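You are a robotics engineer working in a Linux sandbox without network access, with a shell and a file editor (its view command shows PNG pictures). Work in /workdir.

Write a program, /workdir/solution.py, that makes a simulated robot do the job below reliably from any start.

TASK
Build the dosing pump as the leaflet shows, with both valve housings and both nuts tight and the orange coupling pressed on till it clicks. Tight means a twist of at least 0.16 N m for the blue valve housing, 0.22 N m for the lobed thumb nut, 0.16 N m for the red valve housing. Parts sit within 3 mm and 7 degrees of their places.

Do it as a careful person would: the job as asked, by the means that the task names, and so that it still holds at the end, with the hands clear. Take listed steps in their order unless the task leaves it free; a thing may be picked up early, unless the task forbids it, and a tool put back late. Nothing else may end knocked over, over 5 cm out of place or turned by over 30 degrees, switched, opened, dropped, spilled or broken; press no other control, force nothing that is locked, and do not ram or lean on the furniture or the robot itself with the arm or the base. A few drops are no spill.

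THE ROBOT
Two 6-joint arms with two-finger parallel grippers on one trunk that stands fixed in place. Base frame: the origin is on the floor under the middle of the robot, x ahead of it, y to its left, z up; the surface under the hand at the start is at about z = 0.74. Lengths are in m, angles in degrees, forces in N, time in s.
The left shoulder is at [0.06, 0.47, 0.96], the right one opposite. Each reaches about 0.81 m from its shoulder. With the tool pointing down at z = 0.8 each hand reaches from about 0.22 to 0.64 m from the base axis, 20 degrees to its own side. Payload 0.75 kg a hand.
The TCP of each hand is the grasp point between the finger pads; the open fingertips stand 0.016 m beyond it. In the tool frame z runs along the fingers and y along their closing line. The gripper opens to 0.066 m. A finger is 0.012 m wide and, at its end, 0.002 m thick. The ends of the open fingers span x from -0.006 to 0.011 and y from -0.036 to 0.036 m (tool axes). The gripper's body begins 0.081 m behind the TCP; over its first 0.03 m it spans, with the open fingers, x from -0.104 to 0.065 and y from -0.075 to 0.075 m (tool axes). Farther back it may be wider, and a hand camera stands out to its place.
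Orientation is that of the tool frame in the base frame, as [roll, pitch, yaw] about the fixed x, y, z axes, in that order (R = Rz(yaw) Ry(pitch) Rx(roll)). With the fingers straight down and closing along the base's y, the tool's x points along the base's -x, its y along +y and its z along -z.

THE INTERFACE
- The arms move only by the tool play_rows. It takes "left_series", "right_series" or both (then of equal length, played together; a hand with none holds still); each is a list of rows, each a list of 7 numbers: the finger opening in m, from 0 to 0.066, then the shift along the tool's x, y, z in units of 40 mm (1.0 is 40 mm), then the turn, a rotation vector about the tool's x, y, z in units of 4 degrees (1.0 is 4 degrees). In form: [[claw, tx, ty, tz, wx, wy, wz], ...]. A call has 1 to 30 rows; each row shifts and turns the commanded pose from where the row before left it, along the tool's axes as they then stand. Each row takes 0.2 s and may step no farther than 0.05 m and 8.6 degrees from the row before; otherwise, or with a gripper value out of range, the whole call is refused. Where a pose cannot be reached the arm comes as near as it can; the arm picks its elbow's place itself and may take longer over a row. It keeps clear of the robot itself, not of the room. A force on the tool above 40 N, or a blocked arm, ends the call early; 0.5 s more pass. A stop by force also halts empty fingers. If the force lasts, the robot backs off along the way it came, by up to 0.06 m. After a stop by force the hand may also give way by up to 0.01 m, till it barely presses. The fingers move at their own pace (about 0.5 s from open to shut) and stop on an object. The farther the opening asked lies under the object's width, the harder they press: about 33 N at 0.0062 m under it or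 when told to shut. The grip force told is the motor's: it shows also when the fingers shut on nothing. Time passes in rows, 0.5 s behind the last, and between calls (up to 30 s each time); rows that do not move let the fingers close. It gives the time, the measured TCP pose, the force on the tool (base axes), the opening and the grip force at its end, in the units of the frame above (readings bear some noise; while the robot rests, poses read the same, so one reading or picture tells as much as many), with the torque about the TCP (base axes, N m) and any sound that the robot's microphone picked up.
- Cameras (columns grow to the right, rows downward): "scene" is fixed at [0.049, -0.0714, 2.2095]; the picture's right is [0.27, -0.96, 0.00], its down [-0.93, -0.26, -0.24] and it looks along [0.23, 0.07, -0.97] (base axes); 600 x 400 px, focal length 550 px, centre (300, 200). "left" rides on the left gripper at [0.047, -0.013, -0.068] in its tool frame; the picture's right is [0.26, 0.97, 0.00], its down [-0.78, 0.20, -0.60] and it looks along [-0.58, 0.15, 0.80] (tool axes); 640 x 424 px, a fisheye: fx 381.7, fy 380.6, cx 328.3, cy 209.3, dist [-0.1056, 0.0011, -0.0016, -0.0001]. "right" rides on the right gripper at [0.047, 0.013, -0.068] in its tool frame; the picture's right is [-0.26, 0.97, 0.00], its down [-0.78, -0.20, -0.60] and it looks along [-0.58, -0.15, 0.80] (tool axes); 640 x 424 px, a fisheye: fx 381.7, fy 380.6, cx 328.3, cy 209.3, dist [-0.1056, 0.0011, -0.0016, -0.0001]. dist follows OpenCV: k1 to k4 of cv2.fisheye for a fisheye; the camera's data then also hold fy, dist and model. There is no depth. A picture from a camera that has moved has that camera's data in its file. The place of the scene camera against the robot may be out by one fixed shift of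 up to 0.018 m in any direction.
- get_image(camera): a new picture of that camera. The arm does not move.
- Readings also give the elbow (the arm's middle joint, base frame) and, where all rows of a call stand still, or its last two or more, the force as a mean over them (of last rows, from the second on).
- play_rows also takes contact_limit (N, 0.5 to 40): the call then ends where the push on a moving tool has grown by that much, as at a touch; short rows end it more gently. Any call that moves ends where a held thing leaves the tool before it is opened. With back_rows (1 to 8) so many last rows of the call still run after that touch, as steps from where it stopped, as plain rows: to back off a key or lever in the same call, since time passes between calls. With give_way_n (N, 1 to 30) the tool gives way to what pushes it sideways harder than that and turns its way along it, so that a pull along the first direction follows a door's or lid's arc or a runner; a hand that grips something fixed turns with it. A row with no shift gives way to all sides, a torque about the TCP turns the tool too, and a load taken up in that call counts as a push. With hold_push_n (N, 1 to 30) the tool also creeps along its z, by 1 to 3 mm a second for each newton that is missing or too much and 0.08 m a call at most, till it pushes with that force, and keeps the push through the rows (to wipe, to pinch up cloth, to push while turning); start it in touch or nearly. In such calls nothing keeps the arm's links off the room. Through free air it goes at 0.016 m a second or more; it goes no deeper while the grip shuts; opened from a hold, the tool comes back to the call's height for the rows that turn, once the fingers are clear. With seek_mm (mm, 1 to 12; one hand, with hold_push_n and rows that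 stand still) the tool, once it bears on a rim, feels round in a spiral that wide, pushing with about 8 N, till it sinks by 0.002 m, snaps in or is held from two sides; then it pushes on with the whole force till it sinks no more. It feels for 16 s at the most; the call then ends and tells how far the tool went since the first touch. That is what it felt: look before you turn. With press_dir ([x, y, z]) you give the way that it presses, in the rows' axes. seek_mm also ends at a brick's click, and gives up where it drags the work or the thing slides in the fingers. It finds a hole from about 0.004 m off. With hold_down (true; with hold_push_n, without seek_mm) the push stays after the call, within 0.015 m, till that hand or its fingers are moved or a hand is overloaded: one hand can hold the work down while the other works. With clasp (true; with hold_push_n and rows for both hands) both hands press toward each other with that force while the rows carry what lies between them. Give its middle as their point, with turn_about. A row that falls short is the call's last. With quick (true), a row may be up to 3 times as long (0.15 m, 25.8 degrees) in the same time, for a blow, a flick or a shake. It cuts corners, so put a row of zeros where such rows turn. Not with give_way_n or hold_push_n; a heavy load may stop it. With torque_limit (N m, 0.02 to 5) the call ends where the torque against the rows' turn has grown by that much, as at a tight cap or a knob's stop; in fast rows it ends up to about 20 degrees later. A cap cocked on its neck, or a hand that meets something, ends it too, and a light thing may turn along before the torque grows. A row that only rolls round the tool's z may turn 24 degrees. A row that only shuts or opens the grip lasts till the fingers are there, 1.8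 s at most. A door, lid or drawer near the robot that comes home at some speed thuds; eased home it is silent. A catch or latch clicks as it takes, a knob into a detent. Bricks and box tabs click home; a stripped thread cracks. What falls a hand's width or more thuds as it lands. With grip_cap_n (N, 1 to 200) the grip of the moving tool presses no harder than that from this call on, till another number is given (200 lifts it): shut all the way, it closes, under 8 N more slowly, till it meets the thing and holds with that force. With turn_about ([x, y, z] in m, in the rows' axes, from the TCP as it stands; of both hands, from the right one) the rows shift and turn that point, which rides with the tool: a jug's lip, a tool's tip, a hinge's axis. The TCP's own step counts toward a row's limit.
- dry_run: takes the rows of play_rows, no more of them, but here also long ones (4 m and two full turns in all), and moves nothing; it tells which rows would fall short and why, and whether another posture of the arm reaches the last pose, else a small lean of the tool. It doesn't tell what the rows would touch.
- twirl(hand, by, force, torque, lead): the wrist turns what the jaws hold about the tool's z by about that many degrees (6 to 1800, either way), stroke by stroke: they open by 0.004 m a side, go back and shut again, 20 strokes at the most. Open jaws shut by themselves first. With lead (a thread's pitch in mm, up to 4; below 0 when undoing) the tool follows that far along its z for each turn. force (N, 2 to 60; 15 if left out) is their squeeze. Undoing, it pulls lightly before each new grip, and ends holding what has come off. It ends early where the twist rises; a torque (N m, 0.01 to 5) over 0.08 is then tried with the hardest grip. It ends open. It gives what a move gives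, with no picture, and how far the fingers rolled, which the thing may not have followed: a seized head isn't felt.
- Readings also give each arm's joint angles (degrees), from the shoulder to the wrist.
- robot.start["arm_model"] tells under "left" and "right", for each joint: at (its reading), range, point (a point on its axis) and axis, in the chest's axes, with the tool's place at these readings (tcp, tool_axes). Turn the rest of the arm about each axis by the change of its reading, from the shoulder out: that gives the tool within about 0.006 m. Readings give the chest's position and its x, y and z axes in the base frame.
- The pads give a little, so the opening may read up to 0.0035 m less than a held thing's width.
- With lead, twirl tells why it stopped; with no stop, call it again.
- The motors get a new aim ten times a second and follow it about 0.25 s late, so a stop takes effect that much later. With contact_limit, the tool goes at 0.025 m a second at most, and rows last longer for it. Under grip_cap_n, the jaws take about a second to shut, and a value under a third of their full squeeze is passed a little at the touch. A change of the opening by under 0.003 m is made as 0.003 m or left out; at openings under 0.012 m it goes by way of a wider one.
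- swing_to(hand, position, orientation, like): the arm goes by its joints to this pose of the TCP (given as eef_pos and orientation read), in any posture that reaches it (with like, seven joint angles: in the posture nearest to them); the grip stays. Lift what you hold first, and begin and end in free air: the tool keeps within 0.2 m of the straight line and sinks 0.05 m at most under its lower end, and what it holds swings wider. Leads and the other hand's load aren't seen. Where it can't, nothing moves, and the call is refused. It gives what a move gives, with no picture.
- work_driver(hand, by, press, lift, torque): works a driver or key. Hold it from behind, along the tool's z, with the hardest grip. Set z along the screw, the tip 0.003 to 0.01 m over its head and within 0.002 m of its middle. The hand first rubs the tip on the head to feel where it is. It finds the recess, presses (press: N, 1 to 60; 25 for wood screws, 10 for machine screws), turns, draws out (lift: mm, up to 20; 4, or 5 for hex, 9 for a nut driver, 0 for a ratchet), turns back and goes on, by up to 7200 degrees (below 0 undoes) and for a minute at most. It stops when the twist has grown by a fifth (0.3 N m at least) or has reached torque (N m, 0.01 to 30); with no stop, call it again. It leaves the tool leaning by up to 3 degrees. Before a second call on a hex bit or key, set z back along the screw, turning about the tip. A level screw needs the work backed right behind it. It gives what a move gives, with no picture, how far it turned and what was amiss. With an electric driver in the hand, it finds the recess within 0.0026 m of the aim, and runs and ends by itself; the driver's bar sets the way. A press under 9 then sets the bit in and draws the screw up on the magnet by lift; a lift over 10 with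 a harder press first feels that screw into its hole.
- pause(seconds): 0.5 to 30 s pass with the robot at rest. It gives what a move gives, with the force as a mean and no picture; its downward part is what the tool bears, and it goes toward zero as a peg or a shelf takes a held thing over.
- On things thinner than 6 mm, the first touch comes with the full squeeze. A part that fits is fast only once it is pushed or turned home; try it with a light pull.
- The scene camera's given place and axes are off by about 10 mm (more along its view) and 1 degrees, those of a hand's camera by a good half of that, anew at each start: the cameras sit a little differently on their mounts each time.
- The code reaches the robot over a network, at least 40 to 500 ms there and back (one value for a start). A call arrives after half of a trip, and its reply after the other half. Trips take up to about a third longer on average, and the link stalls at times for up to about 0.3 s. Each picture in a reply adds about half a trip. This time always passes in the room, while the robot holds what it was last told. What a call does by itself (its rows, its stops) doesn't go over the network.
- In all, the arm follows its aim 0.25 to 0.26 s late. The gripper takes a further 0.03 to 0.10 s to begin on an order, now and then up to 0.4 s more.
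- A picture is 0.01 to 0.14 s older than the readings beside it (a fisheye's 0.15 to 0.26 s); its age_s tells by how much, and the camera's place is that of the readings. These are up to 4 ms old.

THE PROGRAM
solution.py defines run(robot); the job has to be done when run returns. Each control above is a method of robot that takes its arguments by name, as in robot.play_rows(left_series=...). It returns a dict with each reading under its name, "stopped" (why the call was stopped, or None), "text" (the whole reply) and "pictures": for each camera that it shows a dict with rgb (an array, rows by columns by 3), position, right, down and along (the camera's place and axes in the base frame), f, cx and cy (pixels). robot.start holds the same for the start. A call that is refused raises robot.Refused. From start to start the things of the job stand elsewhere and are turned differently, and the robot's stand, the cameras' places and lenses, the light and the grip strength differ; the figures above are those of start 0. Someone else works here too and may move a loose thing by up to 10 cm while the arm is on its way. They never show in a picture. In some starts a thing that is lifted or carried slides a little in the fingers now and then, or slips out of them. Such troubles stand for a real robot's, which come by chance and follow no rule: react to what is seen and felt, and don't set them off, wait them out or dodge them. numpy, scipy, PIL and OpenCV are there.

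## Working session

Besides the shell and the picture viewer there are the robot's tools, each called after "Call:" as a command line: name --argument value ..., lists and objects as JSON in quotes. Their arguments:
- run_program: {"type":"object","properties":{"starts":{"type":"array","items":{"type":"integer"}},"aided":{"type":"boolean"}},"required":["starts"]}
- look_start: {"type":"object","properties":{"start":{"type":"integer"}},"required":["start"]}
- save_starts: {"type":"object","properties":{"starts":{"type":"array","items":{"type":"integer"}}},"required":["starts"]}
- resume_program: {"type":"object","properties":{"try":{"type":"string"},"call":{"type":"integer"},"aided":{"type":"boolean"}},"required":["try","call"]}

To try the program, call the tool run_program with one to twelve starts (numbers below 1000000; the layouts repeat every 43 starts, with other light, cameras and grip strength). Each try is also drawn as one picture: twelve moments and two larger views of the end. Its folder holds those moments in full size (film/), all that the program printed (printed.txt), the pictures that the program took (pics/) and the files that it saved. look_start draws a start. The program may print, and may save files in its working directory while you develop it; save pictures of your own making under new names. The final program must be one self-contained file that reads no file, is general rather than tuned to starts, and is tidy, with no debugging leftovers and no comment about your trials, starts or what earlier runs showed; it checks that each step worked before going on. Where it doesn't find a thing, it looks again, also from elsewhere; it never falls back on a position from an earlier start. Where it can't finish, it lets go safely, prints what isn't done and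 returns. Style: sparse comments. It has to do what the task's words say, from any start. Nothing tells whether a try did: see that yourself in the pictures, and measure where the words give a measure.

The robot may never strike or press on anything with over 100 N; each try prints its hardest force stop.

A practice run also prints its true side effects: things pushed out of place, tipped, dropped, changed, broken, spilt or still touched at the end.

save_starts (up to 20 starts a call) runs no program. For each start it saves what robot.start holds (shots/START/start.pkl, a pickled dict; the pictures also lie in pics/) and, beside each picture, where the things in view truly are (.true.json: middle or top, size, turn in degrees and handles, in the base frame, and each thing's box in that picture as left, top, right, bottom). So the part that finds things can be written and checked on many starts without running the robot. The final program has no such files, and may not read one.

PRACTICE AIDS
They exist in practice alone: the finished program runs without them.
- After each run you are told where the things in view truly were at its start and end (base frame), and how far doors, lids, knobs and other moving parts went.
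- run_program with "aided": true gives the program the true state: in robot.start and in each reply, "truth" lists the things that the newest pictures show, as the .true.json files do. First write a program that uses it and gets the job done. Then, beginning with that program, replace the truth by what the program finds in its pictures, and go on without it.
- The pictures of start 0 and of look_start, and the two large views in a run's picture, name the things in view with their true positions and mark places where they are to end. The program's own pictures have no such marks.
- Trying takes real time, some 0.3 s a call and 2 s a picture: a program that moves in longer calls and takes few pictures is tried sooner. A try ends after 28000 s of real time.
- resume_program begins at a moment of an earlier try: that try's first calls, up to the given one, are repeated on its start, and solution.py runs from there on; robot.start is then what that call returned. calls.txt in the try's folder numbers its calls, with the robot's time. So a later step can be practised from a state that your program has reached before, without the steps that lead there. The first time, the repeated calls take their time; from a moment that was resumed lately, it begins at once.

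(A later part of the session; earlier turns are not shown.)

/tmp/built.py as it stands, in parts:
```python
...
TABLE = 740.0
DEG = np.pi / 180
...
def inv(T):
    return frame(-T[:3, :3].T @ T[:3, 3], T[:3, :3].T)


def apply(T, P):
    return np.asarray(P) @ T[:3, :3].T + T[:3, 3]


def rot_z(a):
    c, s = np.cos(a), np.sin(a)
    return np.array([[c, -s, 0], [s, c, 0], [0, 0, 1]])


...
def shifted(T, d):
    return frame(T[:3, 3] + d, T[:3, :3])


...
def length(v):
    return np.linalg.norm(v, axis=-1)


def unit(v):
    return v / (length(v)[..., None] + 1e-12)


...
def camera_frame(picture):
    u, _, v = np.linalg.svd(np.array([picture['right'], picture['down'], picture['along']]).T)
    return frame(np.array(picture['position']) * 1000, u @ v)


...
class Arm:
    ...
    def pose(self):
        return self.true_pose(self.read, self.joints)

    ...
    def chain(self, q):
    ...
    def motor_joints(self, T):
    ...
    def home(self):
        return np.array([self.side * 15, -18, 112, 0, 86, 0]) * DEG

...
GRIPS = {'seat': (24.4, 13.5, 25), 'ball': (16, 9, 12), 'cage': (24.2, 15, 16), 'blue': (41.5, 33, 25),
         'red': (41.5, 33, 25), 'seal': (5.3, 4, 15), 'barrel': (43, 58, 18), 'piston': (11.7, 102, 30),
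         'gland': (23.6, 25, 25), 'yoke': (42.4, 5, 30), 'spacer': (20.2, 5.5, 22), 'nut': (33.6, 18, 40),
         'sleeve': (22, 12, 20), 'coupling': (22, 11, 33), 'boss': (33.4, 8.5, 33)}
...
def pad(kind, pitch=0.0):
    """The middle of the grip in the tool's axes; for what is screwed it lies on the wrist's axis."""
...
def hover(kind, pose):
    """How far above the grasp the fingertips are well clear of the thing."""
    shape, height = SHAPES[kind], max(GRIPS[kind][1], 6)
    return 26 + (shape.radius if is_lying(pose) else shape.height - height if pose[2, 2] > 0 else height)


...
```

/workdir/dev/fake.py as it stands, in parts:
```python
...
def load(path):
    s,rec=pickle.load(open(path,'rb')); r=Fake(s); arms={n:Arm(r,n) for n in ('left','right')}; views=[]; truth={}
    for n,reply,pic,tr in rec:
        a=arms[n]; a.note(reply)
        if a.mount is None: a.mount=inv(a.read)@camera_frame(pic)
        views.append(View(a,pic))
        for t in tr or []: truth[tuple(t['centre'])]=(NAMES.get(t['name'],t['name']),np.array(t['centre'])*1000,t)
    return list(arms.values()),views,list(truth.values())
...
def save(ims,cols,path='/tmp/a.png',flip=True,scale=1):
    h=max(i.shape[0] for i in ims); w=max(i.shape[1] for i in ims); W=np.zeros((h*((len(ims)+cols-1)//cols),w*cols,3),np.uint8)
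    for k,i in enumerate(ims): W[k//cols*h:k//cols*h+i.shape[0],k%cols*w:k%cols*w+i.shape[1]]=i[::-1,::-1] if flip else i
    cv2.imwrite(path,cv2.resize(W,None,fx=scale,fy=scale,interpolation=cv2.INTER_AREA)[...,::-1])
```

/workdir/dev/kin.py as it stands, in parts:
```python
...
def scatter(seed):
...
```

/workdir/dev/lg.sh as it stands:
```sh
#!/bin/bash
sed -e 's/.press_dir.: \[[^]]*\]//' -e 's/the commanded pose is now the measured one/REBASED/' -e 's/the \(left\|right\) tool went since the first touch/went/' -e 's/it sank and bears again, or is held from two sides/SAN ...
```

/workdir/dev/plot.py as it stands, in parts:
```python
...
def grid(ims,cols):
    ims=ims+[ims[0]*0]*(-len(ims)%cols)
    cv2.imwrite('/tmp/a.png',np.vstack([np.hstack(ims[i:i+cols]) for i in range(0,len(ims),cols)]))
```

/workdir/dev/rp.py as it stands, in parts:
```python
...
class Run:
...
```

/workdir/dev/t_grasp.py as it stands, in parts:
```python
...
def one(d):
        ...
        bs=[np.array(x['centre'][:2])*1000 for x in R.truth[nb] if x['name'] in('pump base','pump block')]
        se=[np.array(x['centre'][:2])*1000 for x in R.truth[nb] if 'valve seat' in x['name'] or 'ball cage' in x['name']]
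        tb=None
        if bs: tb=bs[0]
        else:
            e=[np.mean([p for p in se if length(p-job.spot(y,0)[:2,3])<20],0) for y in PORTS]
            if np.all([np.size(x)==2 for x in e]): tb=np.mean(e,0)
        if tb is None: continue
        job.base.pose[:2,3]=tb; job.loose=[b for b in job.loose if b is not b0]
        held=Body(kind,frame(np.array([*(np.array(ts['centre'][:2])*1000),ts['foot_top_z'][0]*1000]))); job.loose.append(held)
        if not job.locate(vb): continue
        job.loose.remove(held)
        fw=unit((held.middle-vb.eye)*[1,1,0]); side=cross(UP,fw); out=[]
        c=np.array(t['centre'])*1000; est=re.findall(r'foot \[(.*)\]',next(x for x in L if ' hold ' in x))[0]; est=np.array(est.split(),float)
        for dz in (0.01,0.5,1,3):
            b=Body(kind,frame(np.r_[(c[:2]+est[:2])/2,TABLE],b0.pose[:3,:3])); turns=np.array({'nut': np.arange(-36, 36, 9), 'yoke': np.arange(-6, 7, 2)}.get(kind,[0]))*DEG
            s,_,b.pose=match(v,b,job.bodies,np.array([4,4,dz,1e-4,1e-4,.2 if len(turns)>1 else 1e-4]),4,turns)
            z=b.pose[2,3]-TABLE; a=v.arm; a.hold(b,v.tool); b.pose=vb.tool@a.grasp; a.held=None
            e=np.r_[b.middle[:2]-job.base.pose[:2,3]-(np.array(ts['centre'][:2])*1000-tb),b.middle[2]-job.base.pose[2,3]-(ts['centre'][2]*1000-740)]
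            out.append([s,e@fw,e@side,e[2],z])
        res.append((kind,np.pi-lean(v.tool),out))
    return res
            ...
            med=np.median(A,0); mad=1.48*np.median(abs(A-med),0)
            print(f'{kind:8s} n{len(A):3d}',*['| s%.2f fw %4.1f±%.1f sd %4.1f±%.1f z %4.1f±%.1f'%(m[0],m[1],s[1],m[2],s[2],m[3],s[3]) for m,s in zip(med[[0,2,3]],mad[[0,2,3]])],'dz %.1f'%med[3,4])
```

```bash
cd /workdir/dev; sed -i "s/job.base.pose\[:2,3\]=tb; job.loose/job.move_base(shifted(job.base.pose,np.r_[tb-job.base.pose[:2,3],0])); job.loose/" t_grasp.py; time OMP_NUM_THREADS=1 python3 t_grasp.py 2>&1 | grep -v -i -E 'warn|ret' | tail -20
```

```text
seat     n 11 | s0.55 fw  0.7±1.4 sd -0.3±2.3 z -0.4±1.0 | s0.57 fw -0.4±1.7 sd -0.4±2.2 z -0.2±0.7 | s0.57 fw -0.5±1.9 sd -0.4±2.1 z -0.0±0.5 dz 0.2
ball     n 24 | s0.84 fw  0.1±0.7 sd  0.3±0.7 z -0.5±0.5 | s0.83 fw  0.2±0.6 sd  0.2±0.8 z -0.3±0.6 | s0.84 fw  0.1±0.9 sd  0.2±0.8 z -0.1±0.6 dz 0.4
cage     n 24 | s0.55 fw -0.7±1.3 sd  0.2±0.6 z  0.3±0.8 | s0.70 fw -1.3±0.9 sd  0.3±0.6 z  1.3±0.7 | s0.70 fw -1.4±1.0 sd  0.3±0.6 z  1.3±0.8 dz 1.2
spacer   n 17 | s0.57 fw -0.3±1.1 sd -0.1±0.3 z  0.2±0.6 | s0.69 fw -1.2±1.1 sd  0.0±0.3 z  1.4±0.5 | s0.73 fw -1.3±1.0 sd  0.0±0.4 z  1.5±0.6 dz 1.5
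seal     n  8 | s0.46 fw  1.8±0.9 sd  0.4±1.2 z -1.0±0.6 | s0.54 fw -1.5±1.2 sd  0.1±0.8 z  0.3±1.3 | s0.53 fw -1.5±1.3 sd  0.1±0.8 z  0.3±1.4 dz 1.7
barrel   n  8 | s0.58 fw -0.3±0.7 sd  0.1±0.6 z  0.0±0.5 | s0.74 fw -0.6±0.1 sd  0.1±0.6 z  0.9±0.2 | s0.75 fw -0.7±0.1 sd  0.1±0.6 z  0.9±0.2 dz 1.0
piston   n  9 | s0.64 fw -0.8±0.9 sd -0.2±0.5 z  0.3±0.8 | s0.69 fw -1.0±0.7 sd -0.2±0.5 z  0.6±0.3 | s0.70 fw -1.1±0.7 sd -0.2±0.5 z  0.8±0.3 dz 0.6
gland    n  9 | s0.62 fw -0.4±1.2 sd  0.0±0.7 z  0.4±0.5 | s0.64 fw -0.5±0.6 sd -0.0±0.6 z  0.3±0.4 | s0.63 fw -0.5±0.6 sd -0.0±0.6 z  0.4±0.4 dz 0.2
sleeve   n  6 | s0.54 fw  0.4±1.0 sd  0.2±1.0 z  0.0±0.4 | s0.64 fw -1.0±0.7 sd  0.3±0.8 z  1.6±0.3 | s0.64 fw -1.0±0.7 sd  0.4±0.7 z  1.6±0.3 dz 1.6
blue     n 11 | s0.51 fw  0.4±1.1 sd  0.7±1.0 z -0.0±0.6 | s0.77 fw -0.3±0.6 sd  0.7±0.9 z  1.0±0.4 | s0.77 fw -0.3±0.6 sd  0.7±0.9 z  1.0±0.4 dz 0.8
nut      n 10 | s0.45 fw -0.2±0.3 sd  0.5±0.8 z -0.2±0.8 | s0.57 fw -1.0±0.3 sd  0.6±0.6 z  0.7±0.8 | s0.57 fw -0.8±0.5 sd  0.5±0.8 z  0.7±1.0 dz 0.9
real	1m19.316s
user	2m19.952s
sys	0m1.741s
```

```bash
cd /workdir/dev; python3 - <<'E'
s=open('t_grasp.py').read()
s=s.replace("for dz in (0.01,0.5,1,3):","for dz,cc in ((0.01,1),(1.5,.2),(1.5,.35),(1.5,.5)):")
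s=s.replace("            z=b.pose[2,3]-TABLE;","            z=b.pose[2,3]-TABLE; ray=unit(b.middle-v.eye); b.pose=shifted(b.pose,-ray*z*ray[2]/(ray[2]**2+cc**2))\n            pass;")
s=s.replace("zip(med[[0,2,3]],mad[[0,2,3]])","zip(med[[0,1,2,3]],A.std(0)[[0,1,2,3]])").replace("'| s%.2f fw %4.1f±%.1f sd %4.1f±%.1f z %4.1f±%.1f'%(m[0],m[1],s[1],m[2],s[2],m[3],s[3])","'| fw %4.1f±%.1f z %4.1f±%.1f'%(m[1],s[1],m[3],s[3])")
open('t_grasp.py','w').write(s)
E
time OMP_NUM_THREADS=1 python3 t_grasp.py 2>&1 | grep -v -i -E 'warn|ret' | tail -20
```

```text
seat     n 11 | fw  0.7±1.3 z -0.4±0.7 | fw  0.4±1.3 z -0.4±0.7 | fw  0.4±1.3 z -0.3±0.6 | fw  0.1±1.3 z -0.3±0.6 dz 0.2
ball     n 24 | fw  0.1±0.8 z -0.5±0.6 | fw  0.1±0.8 z -0.4±0.6 | fw  0.0±0.8 z -0.4±0.6 | fw  0.0±0.8 z -0.4±0.6 dz 0.3
cage     n 24 | fw -0.7±2.5 z  0.3±0.6 | fw -0.8±2.4 z  0.3±0.6 | fw -0.8±2.2 z  0.4±0.6 | fw -1.0±2.1 z  0.5±0.6 dz 1.1
spacer   n 17 | fw -0.3±0.9 z  0.2±1.0 | fw -0.1±0.9 z  0.3±0.9 | fw -0.2±0.9 z  0.4±0.9 | fw -0.5±0.8 z  0.6±0.8 dz 1.5
seal     n  8 | fw  1.8±0.9 z -1.0±0.6 | fw  2.1±0.7 z -0.7±0.7 | fw  1.0±0.9 z -0.4±0.7 | fw  0.1±1.0 z -0.2±0.8 dz 1.6
barrel   n  8 | fw -0.3±3.4 z  0.0±0.4 | fw -0.0±3.5 z  0.1±0.4 | fw -0.1±3.6 z  0.2±0.4 | fw -0.2±3.6 z  0.2±0.4 dz 0.9
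piston   n  9 | fw -0.8±1.0 z  0.3±1.0 | fw -0.5±0.8 z  0.3±1.0 | fw -0.6±0.8 z  0.3±0.9 | fw -0.7±0.8 z  0.4±0.9 dz 0.7
gland    n  9 | fw -0.4±0.8 z  0.4±0.6 | fw -0.4±0.9 z  0.4±0.6 | fw -0.4±0.8 z  0.5±0.6 | fw -0.4±0.8 z  0.5±0.5 dz 0.2
sleeve   n  6 | fw  0.4±0.9 z  0.0±0.3 | fw  0.8±1.0 z  0.2±0.3 | fw  0.6±0.9 z  0.4±0.2 | fw  0.2±0.8 z  0.6±0.2 dz 1.6
blue     n 11 | fw  0.4±1.3 z -0.0±0.5 | fw  0.3±1.0 z  0.1±0.4 | fw  0.2±1.0 z  0.2±0.4 | fw  0.0±0.9 z  0.4±0.4 dz 0.8
nut      n 10 | fw -0.2±0.7 z -0.2±0.7 | fw -0.1±0.8 z -0.2±0.7 | fw -0.3±0.6 z -0.2±0.6 | fw -0.4±0.4 z  0.0±0.6 dz 0.9
real	1m22.491s
user	2m26.034s
sys	0m1.673s
```

```bash
cd /workdir/dev; cat > t_hover.py <<'E'
from rp import *
import re
rows=[]
for d in sorted(glob.glob('/workdir/runs/039_*')+glob.glob('/workdir/runs/041_*')):
    R=Run(d.split('/')[-1]); prev=''
    for l in R.log:
        if ' look ' in l and ('MOVE' in prev or 'RELAY' in prev):
            n=int(l.split()[0]); kind=l.split()[2]
            if kind in('red','seal'): prev=l; continue
            job=R.job(n); p=R.pic[n]; pic=json.load(open(p[:-4]+'.json')); arm=job.arms['right' in p.split('/')[-1]]
            arm.read=camera_frame(pic)@inv(arm.mount); arm.joints=arm.motor_joints(arm.read)
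            at=np.array(re.findall(r'at \[(.*?)\]',prev)[0].split(),float)
            pd=apply(arm.pose,pad(kind,arm.tilt)); want=TABLE+GRIPS[kind][1]+hover(kind,np.eye(4))
            rows.append((d[-11:],n,kind,arm.joints[1]/DEG,arm.joints[2]/DEG,pd[2]-want,length(pd[:2]-at[:2])))
        prev=l
A=np.array([r[3:] for r in rows])
for lo,hi in((20,35),(35,45),(45,55),(55,70),(70,100),(100,170)):
    m=(A[:,1]>=lo)&(A[:,1]<hi)
    if m.any(): print(lo,hi,m.sum(),'dz',np.percentile(A[m,2],[0,10,50,90,100]).round(1),'aside',np.percentile(A[m,3],[50,90,100]).round(1))
for r in sorted(rows,key=lambda r:r[5])[:12]: print(r[:3],np.round(r[3:],1))
E
python3 t_hover.py
```

```text
20 35 1 dz [-13.2 -13.2 -13.2 -13.2 -13.2] aside [1.7 1.7 1.7]
35 45 27 dz [-22.7 -22.4  -5.4   0.3   1.7] aside [ 3.7  9.2 10.2]
45 55 43 dz [-23.6 -18.4 -11.9   0.    3.2] aside [ 5.2 10.1 13.4]
55 70 29 dz [-17.1 -15.5 -11.5   1.8   5. ] aside [5.2 7.6 9.8]
70 100 94 dz [-16.7 -11.7  -4.7   1.7   6.5] aside [ 4.8  8.  10.6]
100 170 124 dz [-11.5  -4.4   0.8   5.    7.2] aside [3.7 6.7 9. ]
('041_start45', 248, 'cage') [ 61.4  49.2 -23.6  10.4]
('/039_start8', 76, 'seat') [ 64.8  46.5 -22.9   6.1]
('041_start60', 255, 'ball') [ 61.9  44.6 -22.7   9.8]
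('041_start60', 1502, 'coupling') [ 65.8  37.6 -22.5   8.6]
('041_start62', 661, 'barrel') [ 56.   43.8 -22.4   6.9]
('041_start47', 136, 'ball') [ 65.4  37.6 -22.3   8.5]
('041_start50', 959, 'nut') [ 63.3  45.5 -22.    7.6]
('039_start17', 163, 'ball') [ 60.6  46.8 -22.   10.3]
('041_start45', 162, 'ball') [ 65.4  36.2 -18.8  10.2]
('041_start62', 163, 'ball') [ 59.3  48.7 -18.4   9.2]
('041_start45', 235, 'cage') [ 60.5  50.2 -18.3  13.4]
('041_start51', 77, 'seat') [ 62.7  49.7 -17.7   9.1]
```

```bash
cd /workdir/dev; cat > t_hover.py <<'E'
from rp import *
import re
rows=[]
def state(R,job,n):
    p=R.pic[n]; pic=json.load(open(p[:-4]+'.json')); arm=job.arms['right' in p.split('/')[-1]]
    arm.read=camera_frame(pic)@inv(arm.mount); arm.joints=arm.motor_joints(arm.read); return arm
def lev(arm,q):
    T,P,_=arm.chain(q); return np.array([length((p-arm.shoulder)[:2])*np.sign((p-arm.shoulder)@rot_z(q[0])[:,0]) for p in (P[2],P[3],T[:3,3])])
for d in sorted(glob.glob('/workdir/runs/039_*')+glob.glob('/workdir/runs/041_*')):
    R=Run(d.split('/')[-1]); prev=''
    for l in R.log:
        if ' look ' in l and ('MOVE' in prev or 'RELAY' in prev):
            n=int(l.split()[0]); kind=l.split()[2]
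            if kind in('red','seal'): prev=l; continue
            job=R.job(n); a0=state(R,job,max(k for k in R.pic if k<n)); q0=a0.joints.copy(); arm=state(R,job,n)
            if a0 is not arm: q0=arm.home()
            at=np.array(re.findall(r'at \[(.*?)\]',prev)[0].split(),float)
            pd=apply(arm.pose,pad(kind,arm.tilt)); want=TABLE+GRIPS[kind][1]+hover(kind,np.eye(4))
            rows.append((pd[2]-want,a0 is arm,*lev(arm,q0),*lev(arm,arm.joints),(pd-at)@rot_z(arm.joints[0])[:,0],(arm.joints[1]-q0[1])/DEG,(arm.joints[2]-q0[2])/DEG))
        prev=l
A=np.array(rows,float); np.save('/tmp/hover.npy',A)
import matplotlib; matplotlib.use('Agg'); import matplotlib.pyplot as plt
f,ax=plt.subplots(1,3,figsize=(15,4.5))
e=-A[:,0]/A[:,7]/DEG
ax[0].scatter(A[:,7]-A[:,4],e,c=A[:,1],s=10); ax[1].scatter(A[:,7],e,c=A[:,1],s=10); ax[2].scatter(A[:,9],e,c=A[:,1],s=10); plt.savefig('/tmp/a.png',dpi=80)
E
python3 t_hover.py 2>&1 | tail -3; python3 - <<'E'
import numpy as np
A=np.load('/tmp/hover.npy'); e=-A[:,0]/A[:,7]*57.3
for same in (0,1):
    m=A[:,1]==same
    X=np.c_[np.ones(m.sum()),(A[m,5:8]-A[m,2:5])/100]
    for cols in ([0],[0,3],[0,2],[0,1,2,3]):
        c=np.linalg.lstsq(X[:,cols],e[m],rcond=None)[0]; r=e[m]-X[:,cols]@c; print(same,m.sum(),cols,c.round(2),r.std().round(2),np.percentile(r,[1,99]).round(2))
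E
```

```text
    import matplotlib; matplotlib.use('Agg'); import matplotlib.pyplot as plt
    ^^^^^^^^^^^^^^^^^
ModuleNotFoundError: No module named 'matplotlib'
0 161 [0] [0.88] 0.64 [-1.82  1.19]
0 161 [0, 3] [-0.08  0.41] 0.42 [-0.91  1.01]
0 161 [0, 2] [-0.21  0.52] 0.42 [-0.96  0.79]
0 161 [0, 1, 2, 3] [ 0.27 -0.37  0.52  0.21] 0.4 [-0.86  0.84]
1 157 [0] [-0.06] 0.52 [-1.09  1.32]
1 157 [0, 3] [0.08 0.19] 0.45 [-0.89  0.99]
1 157 [0, 2] [0.07 0.22] 0.45 [-0.98  0.95]
1 157 [0, 1, 2, 3] [ 0.15 -0.27  0.28  0.11] 0.44 [-0.85  0.92]
```

```bash
cd /workdir; for n in 041_start50 041_start58 041_start60 041_start62 041_start61 041_start54; do echo $n; dev/lg.sh $n 200 | awk '/click (left|right)/{f=1} f' | grep -E 'click|>>|TROUBLE' | awk '!/click (5|8|12|16|20|24|28) /' | sed -e 's/  */ /g' | cut -c1-150; done; grep -h -i 'hardest' runs/041_start5[08]/printed.txt
```

```text
041_start50
1428 click right [48. 14.4]
1443 click 31 [-1.9 3.8 -2.3] [-6. -6.3 28.8] [-0.02 4.92 2.11 -0.08 0.18 -0.09]
1444 >> {} stop3: the force on the tool passed its limit at 42 N (the readings are from after the stop); REBASED
1444 click 34 [-2.2 4.3 -1.4] [-0.2 -1.5 0. ] [-0. 0. 0. 0. 0. -0.]
1447 TROUBLE the coupling does not click
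1447 click right [48. 14.4]
1461 click 31 [-1.3 2.3 -2.8] [-6.4 -5.9 30.1] [ 0.02 5.94 1.92 -0.15 0.61 -0.06]
1462 >> {} stop3: the force on the tool passed its limit at 40 N (the readings are from after the stop); REBASED
1462 click 34 [-2.3 2.8 -2.7] [-0.9 -0.5 -0.6] [ 0. 0. 0. -0. 0. -0.]
1465 TROUBLE the coupling does not click
1465 click right [48. 14.4]
1480 >> {} heard: snap | stop6: the force on the tool passed its limit at 40 N (the readings are from after the stop); REBASED
1480 click 31 [ 3.6 -2.1 -2.2] [0. 0.4 0.3] [ 0. 0. 0. 0. 0. -0.]
041_start58
1529 click right [48. 7.2]
1544 click 31 [-0.5 -1.4 -2. ] [ 2.9 2.3 36.4] [ 0.04 4.73 1.88 0.11 -0.31 -0.03]
1545 click 34 [-0.5 -1.5 -2. ] [-3.6 -3.5 27.3] [-0.04 4.35 1.61 0.05 -0.48 -0.02]
1546 click 37 [-0.7 -1.9 -2.1] [-3.6 -3.7 35.2] [ 0. 5.82 2.49 0.15 -0.46 -0.01]
1547 >> {} stop3: the force on the tool passed its limit at 41 N (the readings are from after the stop); REBASED
1547 click 37 [-1.4 -1.6 -3.1] [5.5 5.9 3.2] [ 0. 0. 0. 0. 0. -0.]
1550 TROUBLE the coupling does not click
1550 click right [48. 7.2]
1565 click 31 [-0.6 -1. -2. ] [-0.2 1.4 32.8] [ 0.06 4.52 2.04 -0. -0.23 0.18]
1566 click 34 [-0.7 -1.1 -2. ] [ 4.6 5.1 37.5] [ 0.2 4.74 2.02 0.08 -0.23 0.18]
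1567 click 37 [-0.4 -0.6 -2.5] [ 2.1 1. 34.6] [ 0.16 4.57 1.82 0.17 -0.39 0.11]
1568 click 37 [-0.4 -0.5 -2.5] [-0.5 -2. 33.9] [ 0.03 5.02 1.76 0.11 -0.3 0.1 ]
1569 >> {} heard: snap | stop5: the force on the tool passed its limit at 48 N (the readings are from after the stop); REBASED
1569 click 48 [ 0.2 -1.5 -3.5] [2.2 2. 1.5] [-0. 0. 0. 0. -0. 0.]
041_start60
1528 click left [-48. 14.4]
1543 click 31 [-0.7 0.2 -1.5] [ 1.1 -1.3 25.1] [-0.07 4.17 1.38 -0.02 0.03 0.12]
1544 >> {} heard: snap
1544 click 34 [-0.5 0.5 -5.2] [-0.7 0.6 28.3] [-0.08 5.45 1.65 -0.11 0.41 0.15]
041_start62
1379 click right [48. 0.]
1393 >> {} heard: snap
041_start61
1286 click left [-48. 7.2]
1303 click 31 [-3.3 -0.5 -1.9] [ 1. 0.1 31.4] [-0.09 4.79 1.85 0.16 -0.41 0.03]
1304 click 34 [-3.2 -0.8 -2.2] [-1.9 2. 33.6] [ 0.07 5.32 1.73 0.13 -0.05 0. ]
1305 click 37 [-3.4 -0.6 -2.5] [-1.7 1.3 31.7] [0.05 5.87 2. 0.1 0.03 0. ]
1306 >> {} heard: snap
1306 click 37 [-3.3 0.1 -5.2] [ 2.3 -2.6 39.1] [-0.02 6.53 2.24 -0.06 0.22 0.01]
041_start54
1395 click left [-48. 7.2]
1422 >> {} heard: snap
```

```bash
cd /workdir; sed -n 292,306p src/h_job.py; cat dev/kin.py; cat dev/fake.py | head -40
```

```text
        note('  shut %.1f' % arm.opening, arm.reply[arm.name + '_gripper_force'], 'support %.2f' % support, gap(was, body.pose)[:2].round(1), apply(arm.grasp, [0, 0, GRIPS[body.kind][1]]).round(1))
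        snap('shut', view, self.bodies)
        arm.rise(25)
        self.check_hold(arm)

    def check_hold(self, arm):
        """Finds how the held thing sits in the fingers now."""
        view, body = self.look(arm), arm.held
        if not grips(arm, body):
            snap('lost', view, self.bodies)
            raise Trouble(f'the {NAMES[body.kind]} is not in the fingers')
        hinge = frame(apply(view.tool, pad(body.kind)), rot_z(arm.azimuth) @ rot([np.arcsin(view.tool[2, 1]), 0, 0]))
        most = body.shape.height - GRIPS[body.kind][1] + 4
        favour, support, body.pose = track(view, Body(body.kind, body.pose, arm.traced), self.around(body), hinge, most)
        d = gap(arm.grasp, inv(view.tool) @ body.pose)
# runs the whole job on an ideal robot, without vision
from rp import *
import re
BLANK={}
class KArm(Arm):
    def band(s,q): return np.zeros(6)
    def allows(s,p): return True
    def put(s,q):
        s.joints=np.clip(q,JOINT_LOW-4*DEG,JOINT_HIGH+4*DEG); s.read=s.motor_pose(s.joints); s.lag=np.zeros(6); s.force=np.zeros(3); s.moment=np.zeros(3)
        if s.asked>0: s.opening=s.asked
    def command(s,aims,speed=40,rest=0,**o):
        job=s.job
        if len(aims)>1 and not o and s.job.travelling:
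            room=job.room(s.held); pts=laden(s,s.opening); path=[s.joints]+list(aims); c=[]
            for a,b in zip(path,path[1:]):
                for q in np.linspace(a,b,int(abs(b-a).max()/(2*DEG))+2): c.append(room.clearance(s.true_at(q),pts))
            inner=np.array(c); free=np.flatnonzero(inner>=5)
            if len(free) and inner[free[0]:free[-1]+1].min()<3: job.log.append('<<graze>>')
        s.put(aims[-1]); return True
    def press(s,*a,**k): pass
    def grip(s,opening,rows=1,**o):
        s.asked=float(np.clip(opening,0,OPEN)); s.opening=s.asked if s.asked>0 else s.job.width
    def bear(s,f,p): s.reply={**s.reply,'text':'snap'}; return True
    def look(s):
        v=BLANK[s.name]; v.arm=s; v.read,v.joints=s.read,s.joints
        if v.opening!=s.opening: v.opening=s.opening; v.settle()
        v=copy(v); v.locate()
        if s.held: s.held.pose=v.tool@s.grasp
        return v
class P1:
    score=own=1; gone=False
    def __init__(s,*a): pass
sol.Patch=P1; sol.Traced=lambda *a:None; sol.where=lambda *a:''; sol.stage=lambda *a:None
class KJob(Job):
    travelling=False; width=30
    def travel(s,arm,T):
        s.travelling=True
        try: super().travel(arm,T)
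        except Trouble as t:
            if 'out of reach' not in str(t): s.log.append(f'<{t}>')
            raise
        finally: s.travelling=False
    def confirm(s,*a): return 1
    def check_hold(s,arm): return arm.look()
    def locate(s,view):
        b,o=s.pump(); P=apply(b.pose,b.shape.outline(apply(inv(b.pose),view.eye),3*view.scale(b.middle))[0]); n=int(view.shows(P,o).sum()*0.8)
        if n<110: s.log.append(f'n{n}')
        return n*(n>40)
    def gauge(s,*a): return 0,1
    def pick(s,body,move):
        s.width=GRIPS[body.kind][0]
        s.log.append(f"{body.kind}{'' if move.site.on_base else '~' if is_lying(move.site.pose) else '*'}{move.arm.name[0].upper()}{move.cost:.0f}/{np.arctan2(move.grip[:3,2]@np.cross(move.grip[:3,1],UP),-move.grip[2,2])/DEG:.0f}")
        super().pick(body,move)
    def drag_base(s,d): s.width=33; s.log.append(f'DRAG{d[:2].round()}'); super().drag_base(d)
    def lower(s,arm,goal,depth): arm.approach(goal@inv(arm.grasp),arm.grasp[:3,3]); return True
    def screw(s,body,*a,**k): s.width=GRIPS[body.kind][0]; s.log.append('('); s.count=0; super().screw(body,*a,**k); s.log.append(')')
    def stroke(s,arm,body,angle,near):
        super().stroke(arm,body,angle,False); s.log.append('%.0f'%(angle/DEG)); s.count=getattr(s,'count',0)+1
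        if s.count>1 and s.log.count('(')>s.log.count(')'): body.turned=max(body.turned,FIRST_NUT); return 1
        return 0
def load_k(path):
    d=pickle.load(open(path,'rb')); job=KJob.__new__(KJob); job.__dict__.update(d['job']); job.missed=[]; job.log=[]; job.taken=[]
    job.loose=[Body(*b[:2]) for b in d['loose']]; job.fitted=[]; job.base=Body(*d['base'][:2]); job.arms=[]; job.origin=job.base.pose; job.strays=[]
    for st in d['arms']:
        a=KArm.__new__(KArm); a.__dict__.update(st); a.job=job; job.arms.append(a)
        if a.name not in BLANK:
            p=f'/workdir/start0/pics/000_{a.name}'; pic=json.load(open(p+'.json')); pic['rgb']=cv2.imread(p+'.png')[...,::-1].copy(); v=BLANK[a.name]=View(a,pic); v.colour['mat'][:]=True; v.opening=-1
    job.todo={k:list(v[0]) for k,v in STEPS.items()}
    return job
def play(job,name,full=False):
    t0=time.time(); sol.note=lambda *a:job.log.append(f'<<{a[1]}>>') if a[0]=='TROUBLE' else None
    try: job.build()
    except Trouble as t: job.log.append(f'<<<{t}>>>')
    job.withdraw(); L=job.log
    odd=lambda l:'<' in l or 'DRAG' in l or l[0]=='n' and l[1].isdigit() or (re.search(r'[LR](\d+)/',l) and int(re.search(r'[LR](\d+)/',l)[1])>24) or (l.isdigit() and int(l)<45)
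    last=lambda i:[l for l in L[:i] if '/' in l][-1:] 
    print(name,job.origin[:2,3].round(),'%.0fs'%(time.time()-t0),sum('*' in l or '~' in l for l in L),*(L if full else [''.join(last(i))*(l[0] in '<n' or l.isdigit())+':'+l for i,l in enumerate(L) if odd(l)][:14]),flush=True)
def scatter(seed):
    rng=np.random.default_rng(seed); job=load_k(f'sv{rng.integers(20)}.pkl'); old=job.loose; job.loose=[]
    b=job.base.middle; ok=cv2.distanceTransform(np.uint8(job.room().maps[0]==TABLE),cv2.DIST_L2,5)*CELL
    for o in sorted(old,key=lambda o:-o.shape.radius):
        while True:
            p=np.array([max(b[0]+rng.uniform(-190,225),207),b[1]*0.5+rng.uniform(-440,440)])
            r=o.shape.radius if o.kind!='red' else 40; far=min(length(p-[60,470]),length(p-[60,-470]))
            if far>730 or ok[cell(p)]<r+16: continue
            if any(length(q.middle[:2]-p)<r+(q.shape.radius if q.kind!='red' else 40)+20 for q in job.loose): continue
            if o.kind in('yoke','piston','barrel','gland','nut') and far>700 or o.kind=='yoke' and length(p-[60,-470])>560: continue
            break
        job.loose.append(Body(o.kind,lying('red',p,rng.uniform(0,6.28)) if o.kind=='red' else standing(p,rng.uniform(-1.5,1.5) if o.kind=='yoke' else 0)))
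    return job
if __name__=='__main__':
    for s in sys.argv[1:]:
        if s[0]=='s': play(scatter(int(s[1:].rstrip('f'))),s,s[-1]=='f')
        else: play(load_k(f'sv{s.rstrip("f")}.pkl'),s,s[-1]=='f')
import sys,pickle,time; sys.path.insert(0,'/workdir/dev')
from sol import *
np.set_printoptions(precision=2,suppress=True,linewidth=200)
class Fake:
    def __init__(s,start): s.start=start
NAMES={'valve seat':'seat','valve ball':'ball','ball cage':'cage','brass spacer':'spacer','barrel seal':'seal','pump barrel':'barrel','pump piston':'piston','rod gland':'gland','pump yoke':'yoke','stroke sleeve':'sleeve','blue valve housing':'blue','red valve housing':'red','lobed thumb nut':'nut'}
def load(path):
    s,rec=pickle.load(open(path,'rb')); r=Fake(s); arms={n:Arm(r,n) for n in ('left','right')}; views=[]; truth={}
    for n,reply,pic,tr in rec:
        a=arms[n]; a.note(reply)
        if a.mount is None: a.mount=inv(a.read)@camera_frame(pic)
        views.append(View(a,pic))
        for t in tr or []: truth[tuple(t['centre'])]=(NAMES.get(t['name'],t['name']),np.array(t['centre'])*1000,t)
    return list(arms.values()),views,list(truth.values())
def draw(view,bodies,up=1,box=None,hid=False):
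    im=view.rgb.copy()
    if hid: im[view.hidden]=im[view.hidden]//2+np.uint8([60,0,60])
    o=np.zeros(2)
    if box is not None: im=im[box[1]:box[3],box[0]:box[2]]; o=np.array(box[:2])
    im=cv2.resize(im,None,fx=up,fy=up,interpolation=cv2.INTER_CUBIC)
    for b in bodies:
        P,_=b.shape.outline(apply(inv(b.pose),view.eye),3*view.scale(b.middle)); P=apply(b.pose,P); P=P[view.shows(P,[x for x in bodies if x is not b])]
        for u in (view.project(P)-o+0.5)*up-0.5: cv2.circle(im,tuple(np.int32(np.round(u))),1 if up>1 else 0,(255,0,255),-1)
    return im
def save(ims,cols,path='/tmp/a.png',flip=True,scale=1):
    h=max(i.shape[0] for i in ims); w=max(i.shape[1] for i in ims); W=np.zeros((h*((len(ims)+cols-1)//cols),w*cols,3),np.uint8)
    for k,i in enumerate(ims): W[k//cols*h:k//cols*h+i.shape[0],k%cols*w:k%cols*w+i.shape[1]]=i[::-1,::-1] if flip else i
    cv2.imwrite(path,cv2.resize(W,None,fx=scale,fy=scale,interpolation=cv2.INTER_AREA)[...,::-1])
```

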